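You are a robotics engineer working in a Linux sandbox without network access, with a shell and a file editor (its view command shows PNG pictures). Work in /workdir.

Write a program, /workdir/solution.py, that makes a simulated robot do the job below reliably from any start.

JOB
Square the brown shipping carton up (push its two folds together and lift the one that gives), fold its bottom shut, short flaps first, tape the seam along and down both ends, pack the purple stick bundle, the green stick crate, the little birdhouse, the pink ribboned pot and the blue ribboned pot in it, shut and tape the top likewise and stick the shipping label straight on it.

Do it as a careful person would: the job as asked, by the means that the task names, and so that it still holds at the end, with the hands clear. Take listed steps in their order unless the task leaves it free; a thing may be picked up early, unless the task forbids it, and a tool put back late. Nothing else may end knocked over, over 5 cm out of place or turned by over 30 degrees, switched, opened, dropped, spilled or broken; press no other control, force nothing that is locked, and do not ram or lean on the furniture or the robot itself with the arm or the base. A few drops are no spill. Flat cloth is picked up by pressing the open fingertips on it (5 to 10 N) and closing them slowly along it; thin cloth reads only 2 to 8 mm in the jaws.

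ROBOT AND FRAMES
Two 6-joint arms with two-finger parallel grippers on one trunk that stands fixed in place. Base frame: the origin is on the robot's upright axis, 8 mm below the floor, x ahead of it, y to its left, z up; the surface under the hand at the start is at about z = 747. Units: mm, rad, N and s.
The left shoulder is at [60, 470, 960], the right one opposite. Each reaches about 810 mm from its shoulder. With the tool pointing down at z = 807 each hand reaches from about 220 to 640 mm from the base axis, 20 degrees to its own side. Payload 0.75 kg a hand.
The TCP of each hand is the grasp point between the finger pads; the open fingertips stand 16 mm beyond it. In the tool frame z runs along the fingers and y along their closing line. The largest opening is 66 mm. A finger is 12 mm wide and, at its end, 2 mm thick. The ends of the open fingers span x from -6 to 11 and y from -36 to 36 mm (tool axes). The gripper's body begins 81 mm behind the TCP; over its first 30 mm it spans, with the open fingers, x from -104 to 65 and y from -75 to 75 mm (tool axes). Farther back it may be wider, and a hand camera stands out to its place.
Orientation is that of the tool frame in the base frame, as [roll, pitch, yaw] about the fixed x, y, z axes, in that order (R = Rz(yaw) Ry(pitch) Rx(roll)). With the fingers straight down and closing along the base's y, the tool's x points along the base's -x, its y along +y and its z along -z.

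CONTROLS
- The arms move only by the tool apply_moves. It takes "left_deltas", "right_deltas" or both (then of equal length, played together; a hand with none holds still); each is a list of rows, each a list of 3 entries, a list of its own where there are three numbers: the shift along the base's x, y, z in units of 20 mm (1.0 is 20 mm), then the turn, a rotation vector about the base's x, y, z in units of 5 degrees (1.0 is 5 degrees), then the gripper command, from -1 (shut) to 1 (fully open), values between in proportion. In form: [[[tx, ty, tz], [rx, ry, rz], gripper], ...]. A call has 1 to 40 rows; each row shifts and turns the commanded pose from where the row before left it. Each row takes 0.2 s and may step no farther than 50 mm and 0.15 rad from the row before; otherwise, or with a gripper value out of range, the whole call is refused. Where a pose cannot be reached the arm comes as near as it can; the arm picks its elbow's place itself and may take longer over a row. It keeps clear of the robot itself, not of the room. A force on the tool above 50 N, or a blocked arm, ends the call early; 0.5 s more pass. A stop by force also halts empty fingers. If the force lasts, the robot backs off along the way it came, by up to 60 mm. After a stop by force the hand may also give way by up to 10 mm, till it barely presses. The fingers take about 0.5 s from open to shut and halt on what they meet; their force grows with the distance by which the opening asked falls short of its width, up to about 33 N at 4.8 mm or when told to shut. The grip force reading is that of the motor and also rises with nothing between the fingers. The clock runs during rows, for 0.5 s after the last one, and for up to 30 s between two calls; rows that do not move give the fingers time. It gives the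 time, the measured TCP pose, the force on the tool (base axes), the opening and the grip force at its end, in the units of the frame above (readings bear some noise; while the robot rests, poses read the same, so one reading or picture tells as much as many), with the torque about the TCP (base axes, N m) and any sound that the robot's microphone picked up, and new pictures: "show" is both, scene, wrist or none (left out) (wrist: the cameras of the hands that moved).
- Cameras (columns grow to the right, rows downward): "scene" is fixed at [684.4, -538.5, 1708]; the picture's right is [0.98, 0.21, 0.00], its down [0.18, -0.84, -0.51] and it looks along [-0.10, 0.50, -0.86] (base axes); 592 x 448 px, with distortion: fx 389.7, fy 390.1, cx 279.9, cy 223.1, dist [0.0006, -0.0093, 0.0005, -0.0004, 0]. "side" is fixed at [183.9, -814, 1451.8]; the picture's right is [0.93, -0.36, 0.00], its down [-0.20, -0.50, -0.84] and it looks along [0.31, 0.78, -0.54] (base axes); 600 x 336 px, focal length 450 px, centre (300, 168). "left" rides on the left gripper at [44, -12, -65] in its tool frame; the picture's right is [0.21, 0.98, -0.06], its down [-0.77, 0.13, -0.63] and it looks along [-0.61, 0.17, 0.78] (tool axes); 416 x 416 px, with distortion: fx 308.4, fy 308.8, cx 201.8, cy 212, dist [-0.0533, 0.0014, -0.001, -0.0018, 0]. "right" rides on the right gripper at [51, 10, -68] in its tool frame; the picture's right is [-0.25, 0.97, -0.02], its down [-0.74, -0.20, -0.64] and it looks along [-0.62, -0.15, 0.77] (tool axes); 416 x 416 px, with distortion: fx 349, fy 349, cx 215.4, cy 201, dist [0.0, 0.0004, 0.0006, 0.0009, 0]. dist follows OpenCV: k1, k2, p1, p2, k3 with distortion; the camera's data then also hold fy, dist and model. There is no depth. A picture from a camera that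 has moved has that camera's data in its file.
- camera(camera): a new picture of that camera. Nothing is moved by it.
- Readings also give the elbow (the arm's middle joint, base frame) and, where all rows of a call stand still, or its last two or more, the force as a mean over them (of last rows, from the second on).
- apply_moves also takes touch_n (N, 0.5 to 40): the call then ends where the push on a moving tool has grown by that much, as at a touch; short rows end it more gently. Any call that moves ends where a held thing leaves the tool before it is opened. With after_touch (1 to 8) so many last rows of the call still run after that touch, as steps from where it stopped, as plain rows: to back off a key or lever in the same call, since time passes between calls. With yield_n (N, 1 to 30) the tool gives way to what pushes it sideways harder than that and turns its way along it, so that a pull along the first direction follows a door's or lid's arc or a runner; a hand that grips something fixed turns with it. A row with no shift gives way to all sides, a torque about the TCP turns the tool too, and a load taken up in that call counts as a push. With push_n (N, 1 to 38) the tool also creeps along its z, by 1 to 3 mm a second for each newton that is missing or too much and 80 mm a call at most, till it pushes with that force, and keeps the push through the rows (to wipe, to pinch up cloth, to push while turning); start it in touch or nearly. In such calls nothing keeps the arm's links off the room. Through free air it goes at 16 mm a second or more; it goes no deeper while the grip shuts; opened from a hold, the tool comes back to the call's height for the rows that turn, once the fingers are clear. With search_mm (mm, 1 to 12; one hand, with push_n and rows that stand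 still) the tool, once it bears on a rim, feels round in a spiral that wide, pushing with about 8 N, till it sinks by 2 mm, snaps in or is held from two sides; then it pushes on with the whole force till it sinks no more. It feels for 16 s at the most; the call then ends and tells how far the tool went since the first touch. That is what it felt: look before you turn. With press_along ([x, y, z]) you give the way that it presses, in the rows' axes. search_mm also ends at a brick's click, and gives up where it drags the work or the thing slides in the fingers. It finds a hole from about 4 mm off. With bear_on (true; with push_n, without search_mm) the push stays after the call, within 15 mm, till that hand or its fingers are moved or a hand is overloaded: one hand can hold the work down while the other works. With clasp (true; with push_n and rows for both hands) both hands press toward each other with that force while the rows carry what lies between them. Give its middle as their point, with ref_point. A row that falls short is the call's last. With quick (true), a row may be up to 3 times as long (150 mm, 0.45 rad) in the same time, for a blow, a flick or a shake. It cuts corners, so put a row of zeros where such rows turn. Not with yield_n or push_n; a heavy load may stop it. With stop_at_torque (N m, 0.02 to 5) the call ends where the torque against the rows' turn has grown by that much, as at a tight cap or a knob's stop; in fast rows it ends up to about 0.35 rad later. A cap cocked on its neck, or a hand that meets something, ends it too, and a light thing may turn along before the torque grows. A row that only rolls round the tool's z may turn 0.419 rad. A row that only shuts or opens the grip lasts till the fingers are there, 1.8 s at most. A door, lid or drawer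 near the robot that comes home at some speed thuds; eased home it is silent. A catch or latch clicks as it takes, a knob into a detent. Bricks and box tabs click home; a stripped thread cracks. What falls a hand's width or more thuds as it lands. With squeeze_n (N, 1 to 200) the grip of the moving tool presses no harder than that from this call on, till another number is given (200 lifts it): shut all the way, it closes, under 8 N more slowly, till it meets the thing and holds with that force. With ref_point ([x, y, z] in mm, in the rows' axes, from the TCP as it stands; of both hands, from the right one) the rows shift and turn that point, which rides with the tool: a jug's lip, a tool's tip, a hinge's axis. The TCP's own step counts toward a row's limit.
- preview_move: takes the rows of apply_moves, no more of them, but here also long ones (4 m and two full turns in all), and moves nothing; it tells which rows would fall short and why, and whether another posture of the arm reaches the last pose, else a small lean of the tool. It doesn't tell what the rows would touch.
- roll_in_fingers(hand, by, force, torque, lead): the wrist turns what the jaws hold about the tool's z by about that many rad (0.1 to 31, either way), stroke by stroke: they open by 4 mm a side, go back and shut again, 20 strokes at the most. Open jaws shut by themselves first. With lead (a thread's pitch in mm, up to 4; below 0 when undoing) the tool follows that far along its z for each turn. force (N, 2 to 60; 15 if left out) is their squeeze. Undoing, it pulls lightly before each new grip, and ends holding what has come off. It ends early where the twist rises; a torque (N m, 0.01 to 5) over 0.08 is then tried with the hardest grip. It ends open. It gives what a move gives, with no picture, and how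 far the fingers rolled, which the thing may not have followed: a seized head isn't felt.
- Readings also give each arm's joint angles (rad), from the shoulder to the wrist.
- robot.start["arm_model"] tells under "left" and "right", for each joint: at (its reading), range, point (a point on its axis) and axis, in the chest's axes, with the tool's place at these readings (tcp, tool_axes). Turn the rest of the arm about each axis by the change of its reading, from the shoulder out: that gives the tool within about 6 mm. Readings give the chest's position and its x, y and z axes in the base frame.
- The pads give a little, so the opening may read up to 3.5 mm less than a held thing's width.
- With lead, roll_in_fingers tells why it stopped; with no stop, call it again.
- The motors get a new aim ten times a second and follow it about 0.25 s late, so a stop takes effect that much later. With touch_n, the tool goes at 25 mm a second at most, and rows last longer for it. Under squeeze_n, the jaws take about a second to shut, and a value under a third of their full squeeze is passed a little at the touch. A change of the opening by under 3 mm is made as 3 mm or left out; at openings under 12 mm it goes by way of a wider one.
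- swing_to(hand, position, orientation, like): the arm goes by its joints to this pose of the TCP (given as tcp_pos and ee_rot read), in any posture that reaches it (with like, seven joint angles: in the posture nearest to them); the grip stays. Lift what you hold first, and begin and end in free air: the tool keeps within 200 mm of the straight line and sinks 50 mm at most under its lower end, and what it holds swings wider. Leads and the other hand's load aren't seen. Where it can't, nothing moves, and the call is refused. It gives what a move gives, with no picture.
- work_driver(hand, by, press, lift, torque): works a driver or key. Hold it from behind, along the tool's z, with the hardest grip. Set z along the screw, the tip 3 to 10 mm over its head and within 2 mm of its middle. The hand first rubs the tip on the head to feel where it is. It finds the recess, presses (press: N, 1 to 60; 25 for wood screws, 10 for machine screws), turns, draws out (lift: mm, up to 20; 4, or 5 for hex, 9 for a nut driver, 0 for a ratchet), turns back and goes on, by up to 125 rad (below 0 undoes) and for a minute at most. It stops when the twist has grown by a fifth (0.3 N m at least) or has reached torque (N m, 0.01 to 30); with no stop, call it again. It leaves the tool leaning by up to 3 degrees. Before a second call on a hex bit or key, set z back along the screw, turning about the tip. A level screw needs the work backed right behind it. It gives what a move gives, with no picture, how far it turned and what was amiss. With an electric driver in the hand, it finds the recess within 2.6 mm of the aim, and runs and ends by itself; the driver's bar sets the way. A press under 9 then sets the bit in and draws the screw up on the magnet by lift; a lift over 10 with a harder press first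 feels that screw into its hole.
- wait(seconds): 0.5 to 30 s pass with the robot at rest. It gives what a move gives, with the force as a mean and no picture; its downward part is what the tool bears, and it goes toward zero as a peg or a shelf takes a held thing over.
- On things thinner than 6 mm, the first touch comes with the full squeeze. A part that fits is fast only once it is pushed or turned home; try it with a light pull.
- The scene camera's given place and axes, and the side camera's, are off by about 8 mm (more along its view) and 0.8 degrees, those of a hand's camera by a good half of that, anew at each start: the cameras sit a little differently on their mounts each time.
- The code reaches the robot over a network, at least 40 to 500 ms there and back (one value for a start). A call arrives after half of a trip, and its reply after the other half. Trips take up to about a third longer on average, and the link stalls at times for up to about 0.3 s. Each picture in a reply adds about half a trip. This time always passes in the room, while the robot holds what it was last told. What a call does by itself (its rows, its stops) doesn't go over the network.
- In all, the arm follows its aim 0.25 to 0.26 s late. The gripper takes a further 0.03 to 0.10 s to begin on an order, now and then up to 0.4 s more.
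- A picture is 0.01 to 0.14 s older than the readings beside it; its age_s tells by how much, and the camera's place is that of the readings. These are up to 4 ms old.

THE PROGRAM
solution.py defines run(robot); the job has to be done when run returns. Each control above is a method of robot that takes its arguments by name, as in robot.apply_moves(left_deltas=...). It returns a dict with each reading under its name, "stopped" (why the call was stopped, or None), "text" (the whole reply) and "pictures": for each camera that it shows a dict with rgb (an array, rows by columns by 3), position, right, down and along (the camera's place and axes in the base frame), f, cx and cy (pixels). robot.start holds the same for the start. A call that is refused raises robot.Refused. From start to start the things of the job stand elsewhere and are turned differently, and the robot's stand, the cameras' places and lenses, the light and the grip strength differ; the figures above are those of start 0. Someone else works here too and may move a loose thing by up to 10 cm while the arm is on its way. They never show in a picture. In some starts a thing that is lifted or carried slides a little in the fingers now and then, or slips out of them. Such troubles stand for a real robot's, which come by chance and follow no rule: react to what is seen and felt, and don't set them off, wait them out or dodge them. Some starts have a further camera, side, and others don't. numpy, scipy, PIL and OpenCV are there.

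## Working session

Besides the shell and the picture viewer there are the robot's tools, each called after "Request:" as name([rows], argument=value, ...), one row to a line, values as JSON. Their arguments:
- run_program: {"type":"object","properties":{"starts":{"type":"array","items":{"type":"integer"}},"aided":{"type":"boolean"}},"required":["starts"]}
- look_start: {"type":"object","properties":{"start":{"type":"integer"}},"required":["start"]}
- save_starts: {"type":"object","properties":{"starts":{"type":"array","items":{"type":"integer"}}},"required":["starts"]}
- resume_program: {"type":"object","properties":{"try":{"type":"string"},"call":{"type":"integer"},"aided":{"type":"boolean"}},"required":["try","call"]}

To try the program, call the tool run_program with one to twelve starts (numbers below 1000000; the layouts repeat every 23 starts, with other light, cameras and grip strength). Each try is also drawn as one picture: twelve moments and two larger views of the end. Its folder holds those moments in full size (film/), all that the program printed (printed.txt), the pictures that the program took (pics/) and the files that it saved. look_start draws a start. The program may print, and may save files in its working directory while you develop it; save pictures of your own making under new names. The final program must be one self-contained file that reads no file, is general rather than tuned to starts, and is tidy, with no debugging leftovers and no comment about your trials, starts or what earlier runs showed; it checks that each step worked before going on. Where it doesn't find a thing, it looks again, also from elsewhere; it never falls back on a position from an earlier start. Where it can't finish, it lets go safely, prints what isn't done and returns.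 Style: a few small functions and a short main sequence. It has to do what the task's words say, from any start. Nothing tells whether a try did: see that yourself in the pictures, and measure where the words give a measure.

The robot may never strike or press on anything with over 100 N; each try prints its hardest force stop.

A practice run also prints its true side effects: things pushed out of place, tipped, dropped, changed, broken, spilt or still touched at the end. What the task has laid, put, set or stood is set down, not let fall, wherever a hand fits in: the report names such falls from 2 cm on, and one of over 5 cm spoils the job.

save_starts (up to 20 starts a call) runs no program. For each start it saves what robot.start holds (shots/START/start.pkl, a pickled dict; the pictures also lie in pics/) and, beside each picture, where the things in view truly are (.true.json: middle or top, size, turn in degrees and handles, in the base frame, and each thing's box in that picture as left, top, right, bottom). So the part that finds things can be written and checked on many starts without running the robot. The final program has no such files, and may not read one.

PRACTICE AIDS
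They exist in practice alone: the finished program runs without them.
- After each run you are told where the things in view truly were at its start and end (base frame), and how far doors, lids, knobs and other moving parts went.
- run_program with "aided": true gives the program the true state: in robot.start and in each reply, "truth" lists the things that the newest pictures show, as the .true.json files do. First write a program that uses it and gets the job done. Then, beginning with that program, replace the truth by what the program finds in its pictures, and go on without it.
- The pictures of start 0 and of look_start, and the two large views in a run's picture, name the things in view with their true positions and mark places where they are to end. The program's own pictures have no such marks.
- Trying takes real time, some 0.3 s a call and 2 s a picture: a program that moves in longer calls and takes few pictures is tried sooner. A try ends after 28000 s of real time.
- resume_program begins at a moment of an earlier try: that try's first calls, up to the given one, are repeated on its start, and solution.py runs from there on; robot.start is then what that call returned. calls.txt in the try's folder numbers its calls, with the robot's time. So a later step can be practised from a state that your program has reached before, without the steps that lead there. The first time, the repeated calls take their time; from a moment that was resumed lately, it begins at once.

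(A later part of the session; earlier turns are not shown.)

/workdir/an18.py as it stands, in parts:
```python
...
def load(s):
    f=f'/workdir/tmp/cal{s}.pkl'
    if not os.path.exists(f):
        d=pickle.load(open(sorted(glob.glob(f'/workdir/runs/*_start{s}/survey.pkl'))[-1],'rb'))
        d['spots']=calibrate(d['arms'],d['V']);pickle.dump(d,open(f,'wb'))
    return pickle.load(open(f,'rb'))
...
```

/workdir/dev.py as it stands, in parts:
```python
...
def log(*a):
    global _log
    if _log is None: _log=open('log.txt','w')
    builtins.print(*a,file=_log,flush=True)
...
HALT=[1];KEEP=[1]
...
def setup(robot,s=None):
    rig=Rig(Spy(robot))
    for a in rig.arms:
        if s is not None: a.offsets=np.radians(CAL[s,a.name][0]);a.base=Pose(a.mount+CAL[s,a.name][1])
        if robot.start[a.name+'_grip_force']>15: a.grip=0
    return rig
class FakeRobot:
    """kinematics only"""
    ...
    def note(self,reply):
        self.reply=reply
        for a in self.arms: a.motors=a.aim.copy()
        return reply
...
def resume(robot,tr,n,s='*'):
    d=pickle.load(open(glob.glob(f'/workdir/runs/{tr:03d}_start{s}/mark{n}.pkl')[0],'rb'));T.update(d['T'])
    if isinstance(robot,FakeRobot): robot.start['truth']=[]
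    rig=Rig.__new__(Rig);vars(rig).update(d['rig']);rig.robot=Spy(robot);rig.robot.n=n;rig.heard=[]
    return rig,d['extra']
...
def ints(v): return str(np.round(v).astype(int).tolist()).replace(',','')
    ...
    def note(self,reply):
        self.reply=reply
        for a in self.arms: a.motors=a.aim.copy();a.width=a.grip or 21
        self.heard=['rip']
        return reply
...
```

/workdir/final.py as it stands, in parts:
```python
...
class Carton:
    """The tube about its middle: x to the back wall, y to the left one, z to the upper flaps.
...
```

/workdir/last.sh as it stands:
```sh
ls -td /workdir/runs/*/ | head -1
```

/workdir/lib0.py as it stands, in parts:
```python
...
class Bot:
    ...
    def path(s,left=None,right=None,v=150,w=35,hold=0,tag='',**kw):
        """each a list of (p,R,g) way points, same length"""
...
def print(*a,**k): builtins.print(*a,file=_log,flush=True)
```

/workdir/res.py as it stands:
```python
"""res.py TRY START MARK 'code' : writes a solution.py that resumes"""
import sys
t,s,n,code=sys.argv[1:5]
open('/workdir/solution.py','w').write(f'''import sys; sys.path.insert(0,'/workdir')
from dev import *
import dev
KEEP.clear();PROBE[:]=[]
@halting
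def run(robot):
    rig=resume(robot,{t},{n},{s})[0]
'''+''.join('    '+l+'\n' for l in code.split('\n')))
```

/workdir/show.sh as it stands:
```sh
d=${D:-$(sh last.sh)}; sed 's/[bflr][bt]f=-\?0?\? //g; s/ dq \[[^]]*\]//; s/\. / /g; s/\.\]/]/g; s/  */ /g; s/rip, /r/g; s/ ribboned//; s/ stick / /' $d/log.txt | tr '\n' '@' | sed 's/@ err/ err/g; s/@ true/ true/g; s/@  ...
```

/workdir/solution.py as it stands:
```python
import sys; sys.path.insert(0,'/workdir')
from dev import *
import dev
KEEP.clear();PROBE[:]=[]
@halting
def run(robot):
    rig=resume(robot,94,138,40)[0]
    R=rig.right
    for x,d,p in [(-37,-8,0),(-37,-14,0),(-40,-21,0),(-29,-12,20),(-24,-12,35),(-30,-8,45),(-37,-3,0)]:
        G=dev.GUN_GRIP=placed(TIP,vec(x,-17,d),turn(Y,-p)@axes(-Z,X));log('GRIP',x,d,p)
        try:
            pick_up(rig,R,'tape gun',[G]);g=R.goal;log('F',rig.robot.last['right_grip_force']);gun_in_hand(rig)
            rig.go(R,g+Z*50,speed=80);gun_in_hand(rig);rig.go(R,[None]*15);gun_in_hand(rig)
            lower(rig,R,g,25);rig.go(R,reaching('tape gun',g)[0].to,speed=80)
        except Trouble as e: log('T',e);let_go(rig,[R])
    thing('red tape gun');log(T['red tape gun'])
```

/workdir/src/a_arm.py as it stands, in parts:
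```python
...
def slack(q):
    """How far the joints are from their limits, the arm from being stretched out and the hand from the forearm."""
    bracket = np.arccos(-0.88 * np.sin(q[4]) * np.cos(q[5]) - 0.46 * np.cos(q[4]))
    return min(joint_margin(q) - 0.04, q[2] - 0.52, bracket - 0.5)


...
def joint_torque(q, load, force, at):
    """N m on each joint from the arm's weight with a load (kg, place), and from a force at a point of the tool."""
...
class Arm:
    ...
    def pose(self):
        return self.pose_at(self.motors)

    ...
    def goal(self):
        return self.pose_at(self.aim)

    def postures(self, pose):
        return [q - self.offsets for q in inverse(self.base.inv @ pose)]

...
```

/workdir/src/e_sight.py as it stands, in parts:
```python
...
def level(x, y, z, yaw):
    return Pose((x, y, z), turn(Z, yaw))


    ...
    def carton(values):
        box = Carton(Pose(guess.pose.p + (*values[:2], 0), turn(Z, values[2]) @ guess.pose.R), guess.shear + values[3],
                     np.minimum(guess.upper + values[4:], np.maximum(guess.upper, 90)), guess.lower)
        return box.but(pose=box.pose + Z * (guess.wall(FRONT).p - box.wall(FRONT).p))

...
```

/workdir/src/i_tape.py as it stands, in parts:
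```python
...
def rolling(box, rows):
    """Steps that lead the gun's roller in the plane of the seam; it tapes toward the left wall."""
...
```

```bash
cd /workdir && D=runs/094_start45 sh show.sh | grep -v "^[0-9]* saw " | sed -n '/mark .* 3 /,$p' | grep -v "left the tool" | head -32; echo;  D=runs/094_start36 sh show.sh | grep -v "^[0-9]* saw " | sed -n '/mark .* 6 /,$p' | grep -v "left the tool"| head -24; echo;  D=runs/094_start35 sh show.sh | grep -v "^[0-9]* saw " | sed -n '/mark .* 6 /,$p' | grep -v "left the tool"| head -42
```

```text
== mark 284 3 standing it up 39s clock 649
291 near 0.95
 pinch 2.2 2.4
304 box [381 -33 876] moved [1 -5] -1 shear 0 [-2 55 -2 95] 0.98 2 true lbf=51 rbf=98 bw=91 walls off [2 -5 0] [0 -3 0] [2 -4 0] [1 -4 0]
344 box [406 -29 876] moved [25 5] 14 shear 0 [90 90 90 90] 0.99 2 true bw=89 walls off [0 1 0] [1 0 0] [-1 -1 0]
359 grip tape gun right 21.6
 gun True centre [0 -2 0] dip -0 swing -0 ~ rip
 roller [1 -126 -1] ~ rip
 roller [-3 -13 8] ~ snap
 roller [-2 151 12]
TROUBLE no tape comes off the roll ['run_tape77', 'lay_tape50']
== mark 389 trouble
414 box [373 152 876] moved [-34 181] -55 shear 0 [90 90 90 90] 0.95 2 true bw=90 walls off [-2 0 0] [-1 3 0] [0 2 0]
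429 grip tape gun right 21.6
 gun True centre [2 -1 -2] dip -1 swing -1 ~ rip ~ rip
 roller [-4 -130 -1] ~ rip ~ rrip
TROUBLE the right arm cannot reach [ 362 136 1120] ['run_tape75', 'lay_tape46', 'braced29', 'move54', 'leg266']
== mark 443 trouble
!! STOP call 444 stopped in row 4 (right hand): the force on the tool passed its limit at 50 N (the readings are from after the
!! STOP call 445 stopped in row 4 (right hand): the force on the tool passed its limit at 50 N (the readings are from after the ~ snap
TROUBLE stopped in row 4 (right hand): the force on the tool passed its limit at 50 N (the readings are from after the stop); the commanded pose is now the measured one ['see_carton220', 'vi
== mark 446 trouble
!! STOP call 447 stopped in row 4 (right hand): the force on the tool passed its limit at 50 N (the readings are from after the
!! STOP call 448 stopped in row 8 (right hand): the force on the tool passed its limit at 50 N (the readings are from after the
TROUBLE stopped in row 8 (right hand): the force on the tool passed its limit at 50 N (the readings are from after the stop); the commanded pose is now the measured one ['see_carton220', 'vi
== mark 449 trouble
!! STOP call 451 stopped in row 4 (right hand): the force on the tool passed its limit at 50 N (the readings are from after the
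TROUBLE stopped in row 8 (right hand): the force on the tool passed its limit at 50 N (the readings are from after the stop); the commanded pose is now the measured one ['seal11', 'tape_seam
== mark 452 trouble
!! STOP call 455 stopped in row 4 (right hand): the force on the tool passed its limit at 50 N (the readings are from after the ~ thud, thud, thud, thud
477 box [398 274 876] moved [25 122] 2 shear 0 [57 90 90 90] 0.89 4 true bw=90 walls off [-1 0 0] [-2 -24 0] [15 -13 0] [-18 -10 0]
TROUBLE the right arm has no room for its work ['seal10', 'fold_shut131', 'choose124']

== mark 766 6 packing it 362s clock 1541
776 near 0.90
801 box [366 -18 801] moved [0 1] -0 shear 0 [-6 -36 -9 -37] 0.96 4 true lsr=7 btf=-9 ltf=-39 ftf=-5 rtf=-39 bw=92 walls off [1 -1 -1] [0 0 -1] [-2 -3 -1] [4 2 -1]
811 near 0.96
 pinch 2.4 2.4
823 box [380 -28 801] moved [0 0] -0 shear 0 [-7 56 -10 95] 0.96 2 true lsr=7 btf=-9 ltf=49 ftf=-5 rtf=97 bw=92 walls off [4 -3 -1] [2 -1 -1] [1 -4 -1] [6 0 -1]
865 box [382 -21 801] moved [1 6] 1 shear 0 [90 90 90 90] 0.99 2 true lsr=7 btf=90 ltf=90 ftf=90 rtf=90 bw=91 walls off [0 2 -1] [1 2 -1] [-1 1 -1]
875 grip tape gun right 21.6
 gun True centre [0 -1 6] dip -1 swing 0 ~ rip ~ rip
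 roller [-1 -136 -8] ~ rip ~ rrrip ~ rrip
 roller [-3 20 13] ~ rrip ~ rrip
 roller [-5 156 6]
!! STOP call 905 stopped in row 2 (right hand): the force on the tool passed its limit at 50 N (the readings are from after the ~ rip
TROUBLE stopped in row 2 (right hand): the force on the tool passed its limit at 50 N (the readings are from after the stop); the commanded pose is now the measured one ['run_tape78', 'lay_t
== mark 906 trouble
!! STOP call 907 stopped in row 4 (right hand): the force on the tool passed its limit at 50 N (the readings are from after the
!! STOP call 908 stopped in row 4 (right hand): the force on the tool passed its limit at 50 N (the readings are from after the
!! STOP call 909 stopped in row 4 (right hand): the force on the tool passed its limit at 50 N (the readings are from after the
TROUBLE stopped in row 4 (right hand): the force on the tool passed its limit at 50 N (the readings are from after the stop); the commanded pose is now the measured one ['see_carton220', 'vi
== mark 910 trouble
!! STOP call 911 stopped in row 4 (right hand): the force on the tool passed its limit at 50 N (the readings are from after the
!! STOP call 912 stopped in row 5 (right hand): the force on the tool passed its limit at 50 N (the readings are from after the
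!! STOP call 913 stopped in row 6 (right hand): the arm was blocked; the commanded pose is now the measured one
TROUBLE stopped in row 6 (right hand): the arm was blocked; the commanded pose is now the measured one ['see_carton220', 'view_carton214', 'look62', 'travel167', 'flip_wrist159', 'follow153'

== mark 781 6 packing it 372s clock 1662
789 near 0.92
813 box [375 -30 789] moved [0 -2] -0 shear 0 [-5 -39 -8 -37] 0.96 4 true btf=-8 ltf=-39 ftf=-5 rtf=-39 bw=92 walls off [-2 2 -1] [-2 0 -1] [-1 0 -1] [-1 -2 -1]
821 near 0.93
 pinch 2.6 2.6
832 box [382 -29 789] moved [2 -1] 1 shear 0 [-4 56 -8 95] 0.95 2 true btf=-8 ltf=50 ftf=-5 rtf=95 bw=92 walls off [-1 3 -1] [0 1 -1] [1 1 -1] [2 0 -1]
870 box [394 -29 789] moved [12 0] 6 shear 0 [90 90 90 90] 0.98 2 true btf=90 ltf=90 ftf=90 rtf=90 bw=91 walls off [-2 2 -1] [-2 1 -1] [-2 1 -1]
881 grip tape gun right 22.1
 gun True centre [-3 2 -4] dip -6 swing 1 ~ rip
 roller [-1 -131 -6] ~ rip ~ rrrip ~ rrip
 roller [-2 22 13] ~ rrip
 roller [-3 155 5] ~ snap, rip
 roller [-1 130 -14] ~ rip
 end [0 128 -33] ~ snap
 gun True centre [5 -2 -1] dip -2 swing -5
back [0 0] 0
947 box [395 -28 789] moved [1 0] -0 shear 0 [90 90 90 90] 0.97 4 true btf=90 ltf=90 ftf=90 rtf=90 bw=91 walls off [-2 3 -1] [-1 2 -1] [-1 1 -1] [0 0 -1]
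tints [71 79 1 44 40 19 14]
TROUBLE the tape does not cover the seam and both ends ['seal11', 'tape_seam94', 'expect23']
== mark 948 trouble
971 box [396 -28 789] moved [0 1] 0 shear 0 [90 90 90 90] 0.98 4 true btf=90 ltf=90 ftf=90 rtf=90 bw=91 walls off [-1 3 -1] [-1 2 -1] [0 3 -1] [0 2 -1]
989 grip tape gun right 21.8
 gun True centre [-3 2 -3] dip -4 swing 0 ~ rip ~ rip
 roller [-1 -129 -5] ~ rip ~ rrrip ~ rrip
 roller [-3 22 13] ~ rrip ~ rrip
 roller [-4 154 6] ~ rip
 roller [-1 130 -13] ~ rip
 end [-1 126 -33] ~ snap
 gun True centre [1 -1 -1] dip -1 swing -5
back [0 0] 0
1059 box [395 -28 789] moved [0 0] -0 shear 0 [89 90 90 90] 0.97 4 true btf=90 ltf=90 ftf=90 rtf=90 bw=91 walls off [-2 2 -1] [-1 1 -1] [-1 1 -1] [0 0 -1]
tints [72 79 61 45 42 21 13]
== mark 1059 7 shutting and taping its top 561s clock 2242
!! STOP call 1073 stopped in row 7 (right hand): the force on the tool passed its limit at 50 N (the readings are from after the
TROUBLE stopped in row 7 (right hand): the force on the tool passed its limit at 50 N (the readings are from after the stop); the commanded pose is now the measured one ['stick_label29', 'pi
== mark 1074 trouble
1102 box [395 -27 789] moved [0 1] 0 shear 0 [90 90 90 90] 0.98 4 true btf=90 ltf=90 ftf=90 rtf=90 bw=91 walls off [-1 2 -1] [-1 1 -1] [-1 2 -1] [-1 1 -1]
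1113 grip label right 4.6
TROUBLE the fingers did not shut on the label as they should ['stick_label29', 'pick_up84', 'expect23']
== mark 1114 trouble
1144 box [396 -28 789] moved [1 0] -0 shear 0 [90 90 90 90] 0.98 4 true btf=90 ltf=90 ftf=90 rtf=90 bw=91 walls off [-1 2 -1] [-1 1 -1] [0 2 -1] [0 1 -1]
1154 grip label right 5.5
```

```bash
cd /workdir && python3 res.py 94 45 284 "fold_shut(rig);mark(rig,'shut');PROBE[:]=['scene'];stepwise();MOST[0]=0
run_tape(rig)"
```

```text
(no output)
```

Request:
resume_program(try="094_start45", call=284, aided=true)

```text
start 45: the program ran to its end; ended at 880 s after 116 calls; force stops 0; side effects: pc carton back bottom is still touched; pc gun is still touched; picture: runs/096_start45/film.png
truly, at the start (base frame, mm): brown shipping carton middle [420.0, 40.0, 742.0], turned -86.0 degrees; purple stick bundle middle [542.0, 223.0, 752.0], turned 154.0 degrees; brown shipping carton inside top [376.0, 37.0, 828.0], turned -86.0 degrees; green stick crate middle [334.0, 312.0, 756.0], turned -3.0 degrees; little birdhouse middle [543.0, 334.0, 771.0], turned 179.0 degrees; pink ribboned pot middle [436.0, 221.0, 770.0], turned 112.0 degrees; blue ribboned pot middle [658.0, 209.0, 770.0], turned 115.0 degrees; shipping label middle [662.0, -297.0, 815.0], turned -119.0 degrees; brown shipping carton front bottom flap middle [327.0, 33.0, 742.0], turned to 0.0 degrees (shut 90.0, open 0.0); brown shipping carton back bottom flap middle [340.0, -136.0, 752.0], turned to 0.0 degrees (shut 90.0, open 0.0); brown shipping carton left bottom flap middle [328.0, 68.0, 749.0], turned to 0.0 degrees (shut 90.0, open 0.0); brown shipping carton back wall middle [434.0, -129.0, 752.0], turned to 178.0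 degrees (shut 90.0, open 0.0); brown shipping carton left wall middle [418.0, 75.0, 749.0], turned to 2.0 degrees (shut 90.0, open 0.0); brown shipping carton front top flap middle [514.0, 48.0, 742.0], turned to 0.0 degrees (shut 90.0, open 0.0); brown shipping carton left top flap middle [507.0, 82.0, 749.0], turned to 0.0 degrees (shut 90.0, open 0.0); brown shipping carton back top flap middle [527.0, -122.0, 752.0], turned to 0.0 degrees (shut 90.0, open 0.0)
truly, at the end (base frame, mm): brown shipping carton middle [264.0, 190.0, 878.0], turned -99.0 degrees; purple stick bundle middle [542.0, 223.0, 752.0], turned 154.0 degrees; brown shipping carton inside top [350.0, 175.0, 923.0], turned -99.0 degrees; green stick crate middle [335.0, 338.0, 756.0], turned -7.0 degrees; little birdhouse middle [543.0, 334.0, 771.0], turned 179.0 degrees; pink ribboned pot middle [442.0, 349.0, 770.0], turned 87.0 degrees; blue ribboned pot middle [658.0, 209.0, 770.0], turned 115.0 degrees; shipping label middle [662.0, -297.0, 815.0], turned -119.0 degrees; red tape gun middle [242.0, 137.0, 1067.0], turned -64.0 degrees; brown shipping carton right bottom flap middle [337.0, 98.0, 923.0], turned to 90.0 degrees (shut 90.0, open 0.0); brown shipping carton right wall middle [330.0, 56.0, 876.0], turned to 90.1 degrees (shut 90.0, open 0.0); brown shipping carton back bottom flap middle [393.0, 168.0, 929.0], turned to 90.3 degrees (shut 90.0, open 0.0); brown shipping carton back wall middle [436.0, 162.0, 879.0], turned to 89.9 degrees (shut 90.0, open 0.0); brown shipping carton front bottom flap middle [307.0, 182.0, 929.0], turned to 89.1 degrees (shut 90.0, open 0.0); brown shipping carton right top flap middle [331.0, 57.0, 786.0], turned to -0.1 degrees (shut 90.0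, open 0.0); brown shipping carton back top flap middle [436.0, 164.0, 785.0], turned to 0.2 degrees (shut 90.0, open 0.0)
truly, parts that move: brown shipping carton front bottom flap turns from 90 (shut) to 0 (open) degrees: 0 at the start, 0 to 90.3 on the way, 89.1 at the end; brown shipping carton back bottom flap turns from 90 (shut) to 0 (open) degrees: 0 at the start, -4.2 to 90.3 on the way, 90.3 at the end; brown shipping carton left bottom flap turns from 90 (shut) to 0 (open) degrees: 0 at the start, -0.4 to 95.1 on the way, 89.7 at the end; brown shipping carton back wall turns from 90 (shut) to 0 (open) degrees: 178 at the start, 89.8 to 178 on the way, 89.9 at the end; brown shipping carton left wall turns from 90 (shut) to 0 (open) degrees: 2 at the start, 2 to 90.2 on the way, 90.2 at the end; brown shipping carton front top flap turns from 90 (shut) to 0 (open) degrees: 0 at the start, -0.1 to 1.7 on the way, 0.2 at the end; brown shipping carton left top flap turns from 90 (shut) to 0 (open) degrees: 0 at the start, 0 to 0 on the way, 0 at the end; brown shipping carton back top flap turns from 90 (shut) to 0 (open) degrees: 0 at the start, -0.6 to 0.7 on the way, 0.2 at the end
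```

```bash
cd /workdir && sh show.sh | grep -v "left the tool"
```

```text
291 near 0.95
 pinch 2.2 2.4
302 box [381 -34 876] moved [1 -6] -2 shear 0 [-2 56 -2 95] 0.98 2 true lbf=51 rbf=100 bw=90 walls off [2 -4 0] [1 -3 0] [2 -4 0] [1 -3 0]
348 box [391 -32 876] moved [10 2] 7 shear 0 [90 90 89 90] 0.99 2 true bw=91 walls off [2 -2 0] [-1 3 0] [-1 -1 0] [1 1 0]
== mark 348 shut
355 saw tape gun [431 -345 769] -8 0.91 err [0 0]
359 grip tape gun right 21.6
 gun True centre [2 -1 0] dip -0 swing 1
## 368 [319, -86, 876] -52.0 90 bw=91 err [-3 1 3] [-0 -0 0] [65.6, 21.6] err F [2 -3 32] [16 2 -8]
## 370 [319, -86, 876] -52.0 90 bw=91 err [-3 1 3] [-1 1 -1] [65.6, 21.6] err F [0 -2 32] [2 0 3]
## 372 [319, -86, 876] -52.0 90 bw=91 err [-3 1 3] [-1 1 -2] [65.6, 21.6] err F [1 -2 31] [14 3 -12] ~ rip
## 374 [315, -81, 876] -51.0 90 bw=91 err [-2 2 3] [-2 5 -2] [65.6, 21.6] err F [0 -1 34] [15 1 -12] ~ rip
## 376 [315, -79, 876] -50.0 90 bw=91 err [-2 2 3] [-3 7 2] [65.6, 21.6] err F [-1 -1 33] [3 -3 -15]
 roller [1 -126 -1]
## 378 [315, -79, 876] -50.0 90 bw=91 err [-2 2 3] [-2 3 3] [65.6, 21.6] err F [2 -3 30] [1 1 -14]
## 380 [315, -79, 876] -50.0 90 bw=91 err [-2 2 3] [-1 2 -1] [65.6, 21.6] err F [2 -2 30] [14 4 -8] ~ rip
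## 382 [315, -78, 876] -50.0 90 bw=91 err [-2 2 3] [-0 -3 -3] [65.6, 21.6] err F [2 -2 31] [2 -1 9]
## 384 [291, -49, 876] -50.0 90 bw=91 err [-4 1 3] [ 3 -5 -2] [65.6, 22.4] err F [2 -7 33] [1 -9 -7]
## 386 [291, -49, 876] -50.0 90 bw=91 err [-4 1 3] [10 -7 -5] [65.6, 27.2] err F [2 -6 35] [4 -16 2]
 roller [3 -18 7] ~ snap
## 394 [259, 185, 877] -97.0 90 fbf=89 bw=90 err [-3 -3 0] [ -5 3 -18] [65.6, 21.6] err F [-1 -1 22] [-2 -13 -4]
## 396 [264, 190, 878] -99.0 90 fbf=89 bw=90 err [-2 -2 0] [ -3 1 -14] [66.0, 21.6] err F [0 0 21] [-1 -18 -1]
## 398 [264, 190, 878] -99.0 90 fbf=89 bw=90 err [-2 -2 0] [-5 1 -1] [65.8, 21.6] err F [0 -1 21] [0 -18 -3]
## 400 [264, 190, 878] -99.0 90 fbf=89 bw=90 err [-2 -2 0] [-5 2 5] [65.8, 21.6] err F [1 -1 21] [1 -19 0]
 roller [-1 152 17]
HALT Trouble('no tape comes off the roll') [16, 9, 77, 50]
```

```bash
cd /workdir && cat > mk.py <<'E'
"""mk.py try:start:mark ... : arms at marks"""
from dev import *
for a in sys.argv[1:]:
    t,s,n=a.split(':');d=pickle.load(open(f'/workdir/runs/{int(t):03d}_start{s}/mark{n}.pkl','rb'))['rig']
    for arm in d['arms']: print(a,arm.name,ints(np.degrees(arm.motors)),ints(arm.pose.p),'z',arm.pose.R[:,2].round(2),arm.width,arm.held,'slack %.2f'%slack(arm.motors), d['carton'] and ints(d['carton'].pose.inv(arm.pose(arm.contact))-Z*LID))
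E
python3 mk.py 94:36:906 94:36:910 94:36:914 94:45:443 94:45:446 94:44:767 94:44:814 94:44:906 94:35:1074 94:38:941 94:41:908 94:42:794; ls runs/094_start36/pics/*scene.png runs/094_start44/pics/*scene.png  runs/094_start35/pics/*scene.png runs/094_start41/pics/*scene.png runs/094_start42/pics/*scene.png| sed 's,runs/094_start,,' | tr '\n' ' '
```

```text
94:36:906 left [-33 41 80 -61 66 113] [409 55 869] z [-0.3 -0.7 -0.6] 66.0 None slack 0.47 [54 42 6]
94:36:906 right [89 56 60 73 -57 -113] [233 190 947] z [ 0.8  0.5 -0. ] 21.6 tape gun slack 0.21 [-4 133 -36]
94:36:910 left [-33 41 80 -61 66 113] [409 54 870] z [-0.3 -0.7 -0.6] 66.0 None slack 0.47 [54 42 7]
94:36:910 right [90 55 63 75 -56 -110] [229 183 924] z [ 0.8  0.5 -0.1] 21.6 tape gun slack 0.21 [-18 131 -60]
94:36:914 left [-33 41 80 -61 66 113] [409 54 870] z [-0.3 -0.7 -0.6] 66.0 None slack 0.47 [54 42 7]
94:36:914 right [90 55 63 72 -56 -105] [218 190 935] z [ 0.8  0.6 -0. ] 21.6 tape gun slack 0.22 [-14 154 -58]
94:45:443 left [-35 30 84 -56 60 94] [415 52 942] z [-0.2 -0.8 -0.6] 66.0 None slack 0.66 [56 -105 4]
94:45:443 right [80 58 25 -88 91 79] [352 73 1102] z [ 1.  -0.2 -0. ] 25.2 tape gun slack -0.09 [-4 -66 -6]
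94:45:446 left [-34 30 84 -56 61 94] [416 54 942] z [-0.2 -0.8 -0.6] 66.0 None slack 0.66 [57 -103 4]
94:45:446 right [80 58 29 -88 89 78] [354 79 1084] z [ 1.  -0.1 -0. ] 21.6 tape gun slack -0.01 [0 -76 -25]
94:44:767 left [-56 13 121 -1 -17 -4] [341 32 946] z [ 0.5 -0.8 -0.4] 66.0 None slack 0.95 [-5 68 7]
94:44:767 right [17 44 73 -65 -50 87] [646 -137 992] z [ 0.5  0.9 -0.1] 21.8 tape gun slack 0.42 [-3 -146 -73]
94:44:814 left [-56 12 121 0 -19 -5] [344 29 957] z [ 0.5 -0.8 -0.4] 66.0 None slack 0.96 [-6 63 18]
94:44:814 right [16 50 74 -65 -51 87] [646 -144 912] z [ 0.5  0.9 -0.1] 21.8 tape gun slack 0.31 [-19 -141 -143]
94:44:906 left [-70 15 113 84 37 -115] [328 39 947] z [ 0.8 -0.4 -0.5] 66.0 None slack 0.92 [-4 60 6]
94:44:906 right [19 43 75 -64 -50 86] [629 -114 983] z [ 0.4  0.9 -0.1] 21.8 tape gun slack 0.42 [-7 -141 -81]
94:35:1074 left [-10 -24 110 -1 95 -10] [290 429 1080] z [ 0.  0. -1.] 66.0 None slack 0.50 [212 418 223]
94:35:1074 right [6 31 114 2 -19 86] [602 -427 829] z [ 0.8  0.1 -0.6] 22.8 None slack 0.65 [-85 -446 -21]
94:38:941 left [-10 -23 110 1 94 -10] [290 430 1079] z [-0.  0. -1.] 65.9 None slack 0.51 [213 416 216]
94:38:941 right [30 40 93 72 -20 30] [622 -227 835] z [ 0.8  0.1 -0.6] 23.2 None slack 0.48 [50 -306 -20]
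94:41:908 left [-10 -24 110 0 93 -8] [290 429 1080] z [ 0. -0. -1.] 66.0 None slack 0.54 [213 417 220]
94:41:908 right [34 30 114 -95 41 -135] [528 -313 830] z [ 0.8 -0.3 -0.6] 22.6 None slack 0.65 [-76 -316 -23]
94:42:794 left [-24 36 92 12 39 -32] [534 283 795] z [ 0.3 -0.  -1. ] 26.0 None slack 0.56 [297 181 -64]
94:42:794 right [10 -23 109 1 93 9] [291 -429 1080] z [ 0. -0. -1.] 65.8 None slack 0.53 [-277 -307 221]
35/pics/000_scene.png 35/pics/1011_scene.png 35/pics/1139_scene.png 35/pics/1179_scene.png 35/pics/1220_scene.png 35/pics/1255_scene.png 36/pics/000_scene.png 36/pics/1002_scene.png 36/pics/967_scene.png 36/pics/971_scene.png 36/pics/975_scene.png 36/pics/979_scene.png 36/pics/982_scene.png 41/pics/000_scene.png 41/pics/1010_scene.png 41/pics/1043_scene.png 41/pics/1082_scene.png 41/pics/969_scene.png 42/pics/000_scene.png 42/pics/853_scene.png 42/pics/890_scene.png 42/pics/928_scene.png 42/pics/968_scene.png 44/pics/000_scene.png 44/pics/718_scene.png 44/pics/778_scene.png 44/pics/824_scene.png 44/pics/872_scene.png 44/pics/886_scene.png 44/pics/965_scene.png 
```

```bash
cd /workdir && D=runs/094_start44 sh show.sh | grep -v "^[0-9]* saw " | sed -n '/mark .* 1 /,$p' | grep -v "left the tool" | cut -c1-110| head -64; python3 - <<'E'
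from PIL import Image
fs=['094_start36/pics/967','094_start44/pics/824','094_start44/pics/872']
import glob
g=sorted(glob.glob('/workdir/runs/096_start45/pics/*scene.png'));print([x[-14:] for x in g])
ims=[Image.open(f'/workdir/runs/{f}_scene.png') for f in fs]+[Image.open(x) for x in g[-7:-4]]
W=Image.new('RGB',(3*592,2*448))
for k,i in enumerate(ims): W.paste(i.resize((592,448)),(k%3*592,k//3*448))
W.save('/workdir/tmp/m.png')
E
```

```text
== mark 193 1 making room 65s clock 425
209 saw+ flat carton [478 -31 744] -5 0.99 err [-1 -1]
266 wanted [1.2 5.5] miss [ 4.1 -0.3] 0 span 410
 F 30 19
 F 36 23
 F 37 21
 F 35 19
 span 410
331 wanted [2.3 6.8] miss [ 3.7 -0.7] 0 span 408
 F 27 17
 F 31 23
 F 35 20
 F 34 19
 span 408
377 wanted [1.3 5.3] miss [ 3.8 -0.4] 0 span 410
 F 33 18
 F 38 24
 F 36 21
 F 34 19
 span 410
445 wanted [1 5.8] miss [4.8 0.2] 0 span 409
 F 33 17
 F 36 22
 F 38 22
 F 40 19
 span 409
505 wanted [1 7.2] miss [ 0.6 -0.3] 0.5 span 411
 F 25 17
 F 32 22
 F 31 19
 F 26 14
 span 402
530 box [431 -102 822] moved [-8 -12] 0 shear 29 [0 0 0 0] 0.98 4 true bw=119 walls off [-1 -2 -1] [0 -1 -1] [
== mark 532 2 squaring the carton 340s clock 965
539 near 0.95
540 flap 2.4
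565 box [378 -40 880] moved [-2 -12] -2 shear 18 [-1 1 -1 -1] 0.98 4 true bw=109 walls off [0 -1 -1] [1 1 -1] 
== mark 565 3 standing it up 40s clock 1032
575 near 0.95
 pinch 2.2 2.4
590 box [381 -31 880] moved [1 -3] -0 shear 0 [-1 56 -1 95] 0.97 2 true lbf=52 rbf=96 bw=92 walls off [0 1 -1]
633 box [414 -40 880] moved [33 -9] 15 shear 0 [90 90 90 90] 0.98 2 true ftf=3 bw=89 walls off [2 -1 -1] [0 -1
640 grip tape gun right 21.8
 gun True centre [-2 -1 -22] dip -26 swing 1
 roller [1 -116 2]
 roller [3 -104 6]
 roller [2 -93 9]
TROUBLE no tape comes off the roll ['run_tape74', 'lay_tape50']
== mark 663 trouble
688 box [415 -19 880] moved [0 21] 9 shear 0 [90 90 90 90] 0.98 2 true ftf=3 bw=89 walls off [2 1 -1] [1 -1 -1
697 grip tape gun right 21.8
 gun True centre [-6 -2 -22] dip -26 swing 1
 roller [3 -116 3]
 roller [6 -104 7]
 roller [7 -90 12]
TROUBLE no tape comes off the roll ['run_tape74', 'lay_tape50']
== mark 722 trouble
745 box [411 -7 880] moved [-4 12] 5 shear 0 [88 90 90 90] 0.99 2 true ftf=3 bw=89 walls off [1 0 -1] [0 -2 -1
754 grip tape gun right 21.8
 gun True centre [-5 0 -18] dip -18 swing 1
!! STOP call 766 stopped in row 4 (right hand): the force on the tool passed its limit at 50 N (the readings a
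TROUBLE stopped in row 4 (right hand): the force on the tool passed its limit at 50 N (the readings are from a
== mark 767 trouble
!! STOP call 768 stopped in row 5 (right hand): the force on the tool passed its limit at 50 N (the readings a
['/414_scene.png', '/416_scene.png', '/418_scene.png', '/420_scene.png', '/422_scene.png', '/424_scene.png', '/426_scene.png', '/428_scene.png', '/430_scene.png', '/432_scene.png', '/440_scene.png', '/442_scene.png', '/444_scene.png', '/446_scene.png']
```

View /workdir/tmp/m.png

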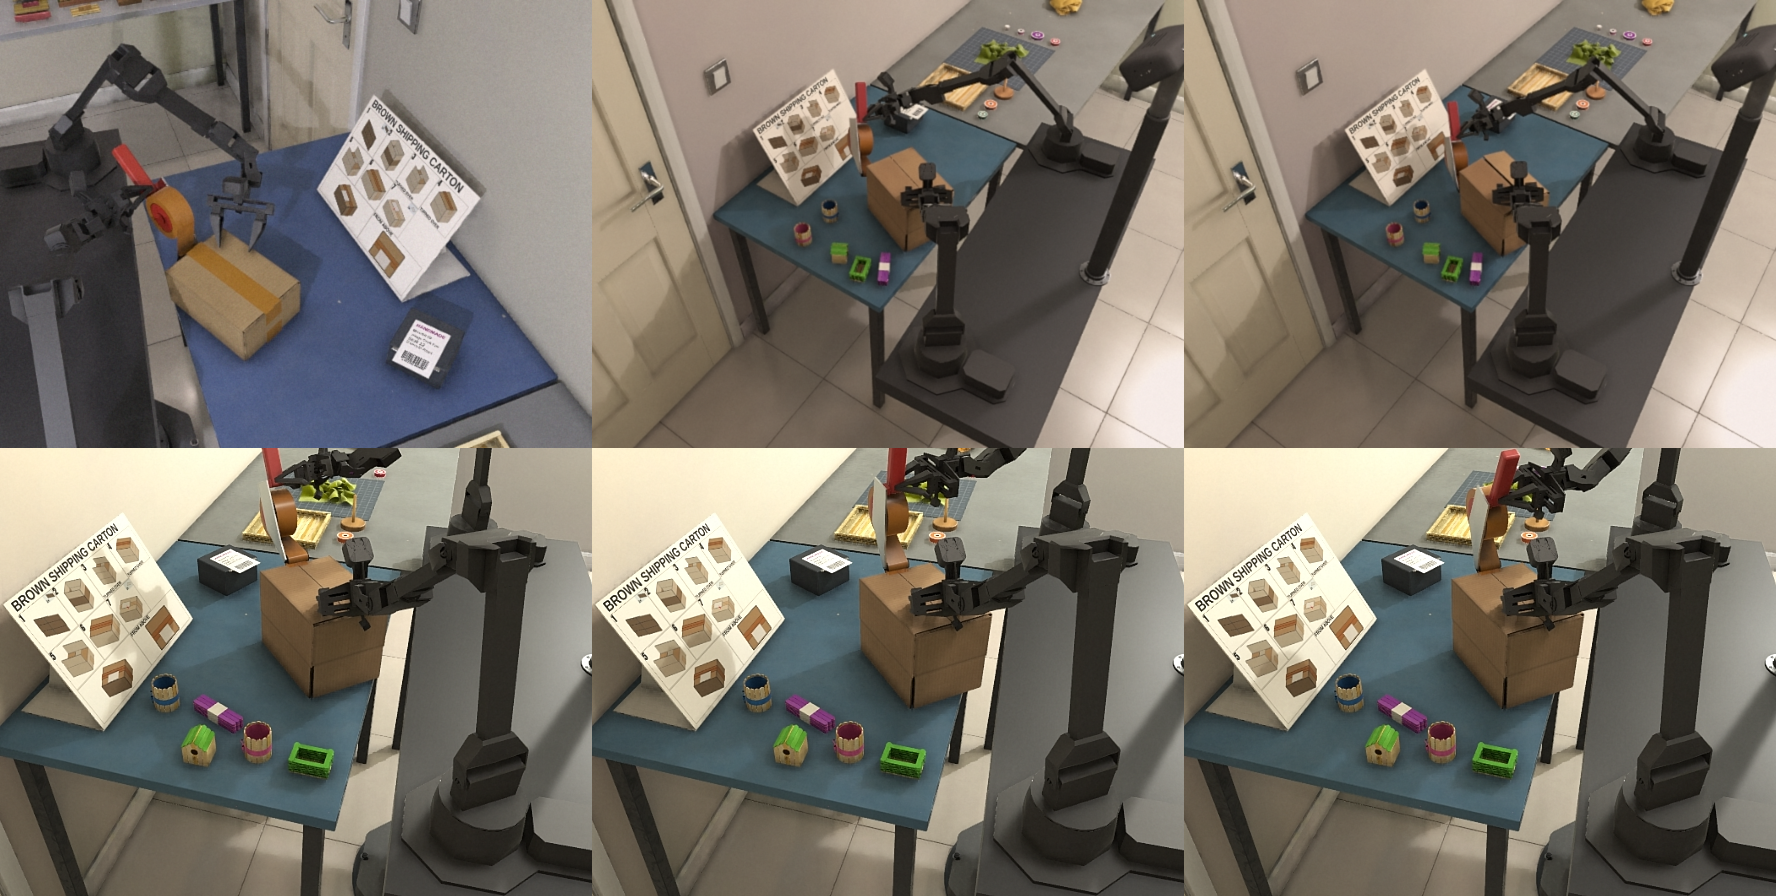

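```bash
cd /workdir && sed -n 896,908p runs/094_start36/calls.txt | tr '\n' ';'; cat > solution.py <<'E'
import sys; sys.path.insert(0,'/workdir')
from dev import *
KEEP.clear();HALT.clear()
def run(robot):
    rig=resume(robot,94,906,36)[0];R=rig.right
    log(robot.start['text'])
    def show(t):
        r=rig.robot.last;log(t,ints(rig.carton.pose.inv(R.pose(R.contact))-Z*LID),'err',ints(R.pose.p-R.goal.p),'cmd',ints(R.told.p-R.command.p),np.degrees(R.motors-R.aim),ints(r['right_contact_force']),r['right_wrist_torque'],R.width)
    rig.note(robot.start);show('start')
    for d in [Z*0,Z*0]+[Z*6]*10+[-Z*6]*3:
        try: rig.go(R,R.goal+d,speed=60)
        except Trouble as e: log(rig.robot.last['text'][:400])
        show(ints(d))
E
```

```text
896 1803.8 s swing_to;897 1810.2 s apply_moves;898 1811.0 s apply_moves;899 1813.4 s apply_moves;900 1817.0 s apply_moves;901 1821.2 s apply_moves;902 1823.0 s apply_moves;903 1824.6 s apply_moves;904 1826.1 s apply_moves;905 1827.4 s apply_moves;906 1827.4 s camera;907 1828.8 s apply_moves;908 1830.2 s apply_moves;
```

Request:
resume_program(try="094_start36", call=905)

```text
start 36: the program ran to its end; ended at 1840 s after 15 calls; force stops 1, the hardest at 50 N; side effects: pc carton front top is still touched; pc gun is still touched; picture: runs/097_start36/film.png
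truly, at the start (base frame, mm): brown shipping carton middle [444.0, 91.0, 750.0], turned -79.0 degrees; purple stick bundle middle [652.0, 373.0, 760.0], turned 122.0 degrees; brown shipping carton inside top [400.0, 83.0, 837.0], turned -79.0 degrees; green stick crate middle [414.0, 322.0, 764.0], turned -8.0 degrees; little birdhouse middle [365.0, 420.0, 779.0], turned -122.0 degrees; pink ribboned pot middle [509.0, 396.0, 779.0], turned 141.0 degrees; blue ribboned pot middle [548.0, 270.0, 779.0], turned -89.0 degrees; shipping label middle [711.0, -287.0, 824.0], turned -47.0 degrees; brown shipping carton back bottom flap middle [384.0, -93.0, 760.0], turned to 0.0 degrees (shut 90.0, open 0.0); brown shipping carton front bottom flap middle [352.0, 74.0, 750.0], turned to 0.0 degrees (shut 90.0, open 0.0); brown shipping carton left bottom flap middle [349.0, 109.0, 757.0], turned to 0.0 degrees (shut 90.0, open 0.0); brown shipping carton right bottom flap middle [394.0, -127.0, 753.0], turned to -0.0 degrees (shut 90.0, open 0.0); brown shipping carton back wall middle [476.0, -75.0, 760.0], turned to 178.0 degrees (shut 90.0, open 0.0); brown shipping carton left wall middle [438.0, 126.0, 757.0], turned to 2.0 degrees (shut 90.0, open 0.0); brown shipping carton back top flap middle [568.0, -58.0, 760.0], turned to 0.0 degrees (shut 90.0, open 0.0); brown shipping carton front top flap middle [536.0, 109.0, 750.0], turned to 0.0 degrees (shut 90.0, open 0.0)
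truly, at the end (base frame, mm): brown shipping carton middle [451.0, 18.0, 801.0], turned -57.0 degrees; purple stick bundle middle [386.0, -66.0, 767.0], turned 92.0 degrees; brown shipping carton inside top [378.0, -29.0, 756.0], turned -57.0 degrees; green stick crate middle [317.0, 9.0, 772.0], turned 167.0 degrees; little birdhouse middle [447.0, -59.0, 787.0], turned -178.0 degrees; pink ribboned pot middle [398.0, 27.0, 786.0], turned -19.0 degrees; blue ribboned pot middle [335.0, -55.0, 782.0], turned 139.0 degrees; shipping label middle [711.0, -287.0, 824.0], turned -47.0 degrees; brown shipping carton front top flap middle [415.0, -6.0, 851.0], turned to 90.2 degrees (shut 90.0, open 0.0); red tape gun middle [254.0, 158.0, 932.0], turned -60.0 degrees; brown shipping carton left top flap middle [337.0, 36.0, 848.0], turned to 90.0 degrees (shut 90.0, open 0.0); brown shipping carton left wall middle [313.0, 72.0, 801.0], turned to 89.0 degrees (shut 90.0, open 0.0); brown shipping carton back top flap middle [342.0, -55.0, 851.0], turned to 90.2 degrees (shut 90.0, open 0.0); brown shipping carton front bottom flap middle [415.0, -6.0, 750.0], turned to 90.0 degrees (shut 90.0, open 0.0); brown shipping carton left bottom flap middle [337.0, 36.0, 754.0], turned to 89.7 degrees (shut 90.0, open 0.0); brown shipping carton right top flap middle [420.0, -97.0, 848.0], turned to 90.0 degrees (shut 90.0, open 0.0)
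truly, parts that move: brown shipping carton back bottom flap turns from 90 (shut) to 0 (open) degrees: 0 at the start, -4.2 to 90.3 on the way, 90 at the end; brown shipping carton front bottom flap turns from 90 (shut) to 0 (open) degrees: 0 at the start, -0.1 to 90.3 on the way, 90 at the end; brown shipping carton left bottom flap turns from 90 (shut) to 0 (open) degrees: 0 at the start, -0.3 to 93.8 on the way, 89.7 at the end; brown shipping carton right bottom flap turns from 90 (shut) to 0 (open) degrees: -0 at the start, -0 to 105.2 on the way, 89.7 at the end; brown shipping carton back wall turns from 90 (shut) to 0 (open) degrees: 178 at the start, 90.3 to 178 on the way, 90.9 at the end; brown shipping carton left wall turns from 90 (shut) to 0 (open) degrees: 2 at the start, 2 to 89.8 on the way, 89 at the end; brown shipping carton back top flap turns from 90 (shut) to 0 (open) degrees: 0 at the start, -84.2 to 90.3 on the way, 90.2 at the end; brown shipping carton front top flap turns from 90 (shut) to 0 (open) degrees: 0 at the start, -78.5 to 90.3 on the way, 90.2 at the end
```

```bash
cd /workdir && cat $(sh last.sh)/log.txt | cut -c1-400
```

```text
clock: 1827.4
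left_tcp_pos: [412.1, 49.9, 881.6]
left_ee_rot: [3.109, 0.948, 1.11]
left_contact_force: [-1.5, 0.8, 2.1]
left_wrist_torque: [0.01, 0.09, -0.25]
left_grip_width: 66.0
left_grip_force: 0.1
left_joint angles: [0.576, 0.707, 0.0, 1.393, 1.068, 1.155, -1.965]
left_elbow: [261.0, 338.9, 1150.1]
right_tcp_pos: [227.8, 199.8, 947.1]
right_ee_rot: [-1.595, 0.65, -0.953]
right_contact_force: [0.7, -6.1, -0.6]
right_wrist_torque: [0.14, 0.01, 0.06]
right_grip_width: 21.6
right_grip_force: 33.1
right_joint angles: [1.559, 0.97, 0.0, 1.047, 1.278, -0.988, -1.965]
right_elbow: [63.0, -188.9, 1080.0]
left joints allow a turn about the tool's z of: [1.047, -4.887]
right joints allow a turn about the tool's z of: [4.887, -1.047]
chest position: [-0.0, -0.1, 959.9]
chest axes: [[1.0, 0.0, 0.0], [0.0, 1.0, 0.0], [0.0, 0.0, 1.0]]
heard: rip
stops so far: 1, the hardest at 50 N
stopped in row 2 (right hand): the force on the tool passed its limit at 50 N (the readings are from after the stop); the commanded pose is now the measured one
start [-4 133 -36] err [0 0 0] cmd [0 -1 -22] [0. 0. 0. 0. 0. 0.] [1 -6 -1] [0.14, 0.01, 0.06] 21.6
[0 0 0] [-4 134 -36] err [0 0 0] cmd [0 -1 -33] [ 0.   0.  -0.   0.   0.1 -0. ] [0 3 -3] [0.14, 0.36, -0.03] 21.6
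[0 0 0] [-4 134 -36] err [0 0 0] cmd [0 -1 -33] [ 0.   0.  -0.   0.   0.1 -0. ] [-1 3 -4] [0.19, 0.36, 0.0] 21.6
[0 0 6] [-5 132 -36] err [0 0 -7] cmd [1 -1 -55] [ 0.   0.6 -0.   0.1 -0.   0. ] [-1 6 -12] [0.3, 0.03, -0.15] 21.6
[0 0 6] [-6 132 -36] err [0 0 -14] cmd [1 0 -63] [ 0.   1.2 -0.   0.1 -0.1  0.3] [0 22 -15] [0.39, -0.03, -0.17] 21.6
[0 0 6] [-7 132 -38] err [-1 0 -22] cmd [0 0 -73] [ 0.1  1.8  0.2 -0.1  0.2  0.7] [0 40 -20] [0.35, 0.14, -0.2] 21.6
[0 0 6] [-7 132 -39] err [-2 1 -31] cmd [-1 1 -81] [ 0.1  2.5  0.3 -0.2  0.4  0.9] [0 24 -22] [0.5, 0.05, -0.17] 21.6
[0 0 6] [-9 131 -39] err [-1 1 -37] cmd [-2 2 -88] [0.1 3.1 0.  0.4 0.6 0.5] [0 20 -24] [0.52, 0.13, -0.13] 21.6
[0 0 6] [-10 131 -39] err [-3 1 -44] cmd [-2 3 -96] [0.2 3.6 0.1 0.2 0.5 0.8] [0 26 -27] [0.46, 0.42, -0.13] 21.6
!! STOP call 915 stopped in row 1 (right hand): the arm was blocked; the commanded pose is now the measured one
clock: 1834.8
left_tcp_pos: [412.3, 49.9, 881.7]
left_ee_rot: [3.11, 0.946, 1.112]
left_contact_force: [-1.7, 1.0, 1.0]
left_wrist_torque: [0.04, -0.03, -0.12]
left_grip_width: 66.0
left_grip_force: 0.0
left_joint angles: [0.576, 0.707, 0.0, 1.391, 1.066, 1.155, -1.962]
left_elbow: [261.0, 338.9, 1150.1]
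right_tcp_pos: [224.5, 201.8, 941.6]
right_ee_rot: [-1.646, 0.626, -0.974]
right_contact_force
[0 0 6] [-10 133 -39] err [0 0 0] cmd [0 -1 -22] [0. 0. 0. 0. 0. 0.] [0 -1 -1] [0.14, 0.06, 0.1] 21.6
[0 0 6] [-12 132 -37] err [1 0 -5] cmd [1 0 -53] [ 0.   0.6 -0.7  1.  -0.  -1.2] [0 -3 -11] [0.28, 0.1, -0.27] 21.6
[0 0 6] [-12 132 -37] err [0 1 -12] cmd [0 0 -62] [ 0.   1.3 -0.7  0.7  0.1 -0.9] [0 1 -13] [0.3, -0.07, -0.2] 21.6
[0 0 6] [-12 131 -37] err [0 1 -19] cmd [0 1 -70] [ 0.   1.9 -0.7  0.7  0.3 -0.8] [0 14 -18] [0.35, 0.05, -0.23] 21.6
[0 0 -6] [-10 133 -38] err [0 1 -12] cmd [-1 0 -32] [ 0.   1.3 -0.4  0.1  0.3 -0.2] [0 16 -6] [0.16, 0.38, 0.09] 21.6
[0 0 -6] [-10 134 -38] err [0 1 -6] cmd [-1 0 -21] [ 0.   0.6 -0.3  0.1  0.3 -0.1] [-1 9 -1] [0.1, 0.44, 0.21] 21.6
[0 0 -6] [-10 134 -40] err [0 1 -1] cmd [-1 -1 -17] [-0.   0.2 -0.2  0.   0.1 -0.1] [-1 -1 1] [0.09, 0.44, 0.21] 21.6
```

```bash
cd /workdir && for d in runs/08[0-9]_* runs/09[0-4]_*; do x=$(grep -B3 "   end \[" $d/log.txt 2>/dev/null| grep "roller\|end" | tr -s ' \n' ' ' | sed 's/roller//g'); [ -n "$x" ] && echo ${d#runs/} $x; done; cat > an31.py <<'E'
from dev import *
rig=setup(FakeRobot(0));R=rig.right
load=(0.3,GUN_GRIP.inv(X*10))
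tq=lambda q:abs(joint_torque(q,load,Z*0,TIP)[0][1])
for q in ([89,56,60,73,-57,-113],[17,44,73,-65,-50,87],[19,43,75,-64,-50,86]): print(tq(np.radians(q)))
for x,y,yaw in [(380,-28,33),(380,-28,43),(395,-32,43),(380,-78,33),(360,-78,33),(370,-90,33),(370,-90,43),(414,-40,48),(415,-19,57),(411,-7,62)]:
  for z in (52,136):
    box=Carton(level(x,y,740+z,yaw));out=[]
    for s in rolling(box,[UP_FIRST_END[1],UP_FIRST_END[3],TO_MIDDLE[-1],TO_LAST_END[1],ONTO_LAST_END[0],DOWN_LAST_END[-1],TEARING_OFF[0],TEARING_OFF[1]]):
        out.append(tq(R.postures(s.to)[0]))
    print(x,y,yaw,z,np.array(out))
E
python3 an31.py
```

```text
086_start13 [-1 134 -15] end [-1 134 -33]
086_start15 [0 136 -17] end [0 136 -32] [0 135 -16] end [1 135 -32] [-1 135 -16] end [0 134 -35] [0 137 -17] end [0 135 -35]
086_start18 [-4 137 -15] end [-2 135 -35]
094_start35 [2 132 -12] end [1 129 -36] [-1 130 -14] end [0 128 -33] [-1 130 -13] end [-1 126 -33]
094_start36 [-2 157 6] [1 133 -16] end [1 133 -34]
094_start37 [-2 158 6] [0 132 -14] end [0 131 -33]
094_start38 [-2 156 4] [-1 136 -19] end [0 135 -32] [-4 135 -16] end [-3 134 -32]
094_start39 [1 133 -17] end [-1 131 -32] [0 136 -16] end [0 134 -33]
094_start41 [0 132 -17] end [1 131 -36] [-3 138 -13] end [-3 133 -36]
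094_start42 [-5 156 6] [-2 132 -18] end [-2 130 -33]
094_start43 [1 132 -12] end [2 129 -35] [0 132 -13] end [0 130 -34]
10.729945654983998
10.232739305596235
10.136274425428692
380 -28 33 52 [ 7.   6.9  7.   9.6 10.7 10.6 10.6  9.7]
380 -28 33 136 [ 6.5  6.3  6.6  9.5 10.6 10.5 10.5  9.6]
380 -28 43 52 [8.  7.8 6.9 8.8 9.8 9.8 9.7 8.9]
380 -28 43 136 [7.6 7.3 6.5 8.6 9.6 9.6 9.5 8.7]
395 -32 43 52 [8.3 8.  7.  8.8 9.8 9.8 9.7 8.8]
395 -32 43 136 [7.9 7.5 6.6 8.6 9.5 9.5 9.5 8.6]
380 -78 33 52 [6.8 6.6 6.2 8.7 9.8 9.8 9.7 8.8]
380 -78 33 136 [6.2 6.  5.7 8.4 9.6 9.5 9.5 8.5]
360 -78 33 52 [6.5 6.3 5.9 8.6 9.8 9.7 9.7 8.7]
360 -78 33 136 [5.8 5.6 5.5 8.4 9.6 9.5 9.5 8.5]
370 -90 33 52 [6.6 6.4 5.8 8.4 9.6 9.5 9.5 8.5]
370 -90 33 136 [6.  5.7 5.4 8.2 9.4 9.3 9.2 8.3]
370 -90 43 52 [7.6 7.2 5.8 7.6 8.7 8.7 8.6 7.6]
370 -90 43 136 [7.1 6.7 5.3 7.3 8.4 8.4 8.3 7.3]
414 -40 48 52 [9.  8.7 7.2 8.3 9.2 9.2 9.1 8.3]
414 -40 48 136 [8.7 8.3 6.8 8.  8.9 8.9 8.8 8.1]
415 -19 57 52 [10.1  9.6  7.6  8.   8.7  8.8  8.7  8. ]
415 -19 57 136 [9.8 9.4 7.2 7.7 8.4 8.4 8.4 7.7]
411 -7 62 52 [10.5 10.1  7.8  7.8  8.5  8.6  8.4  7.8]
411 -7 62 136 [10.4  9.9  7.4  7.5  8.1  8.2  8.1  7.4]
```

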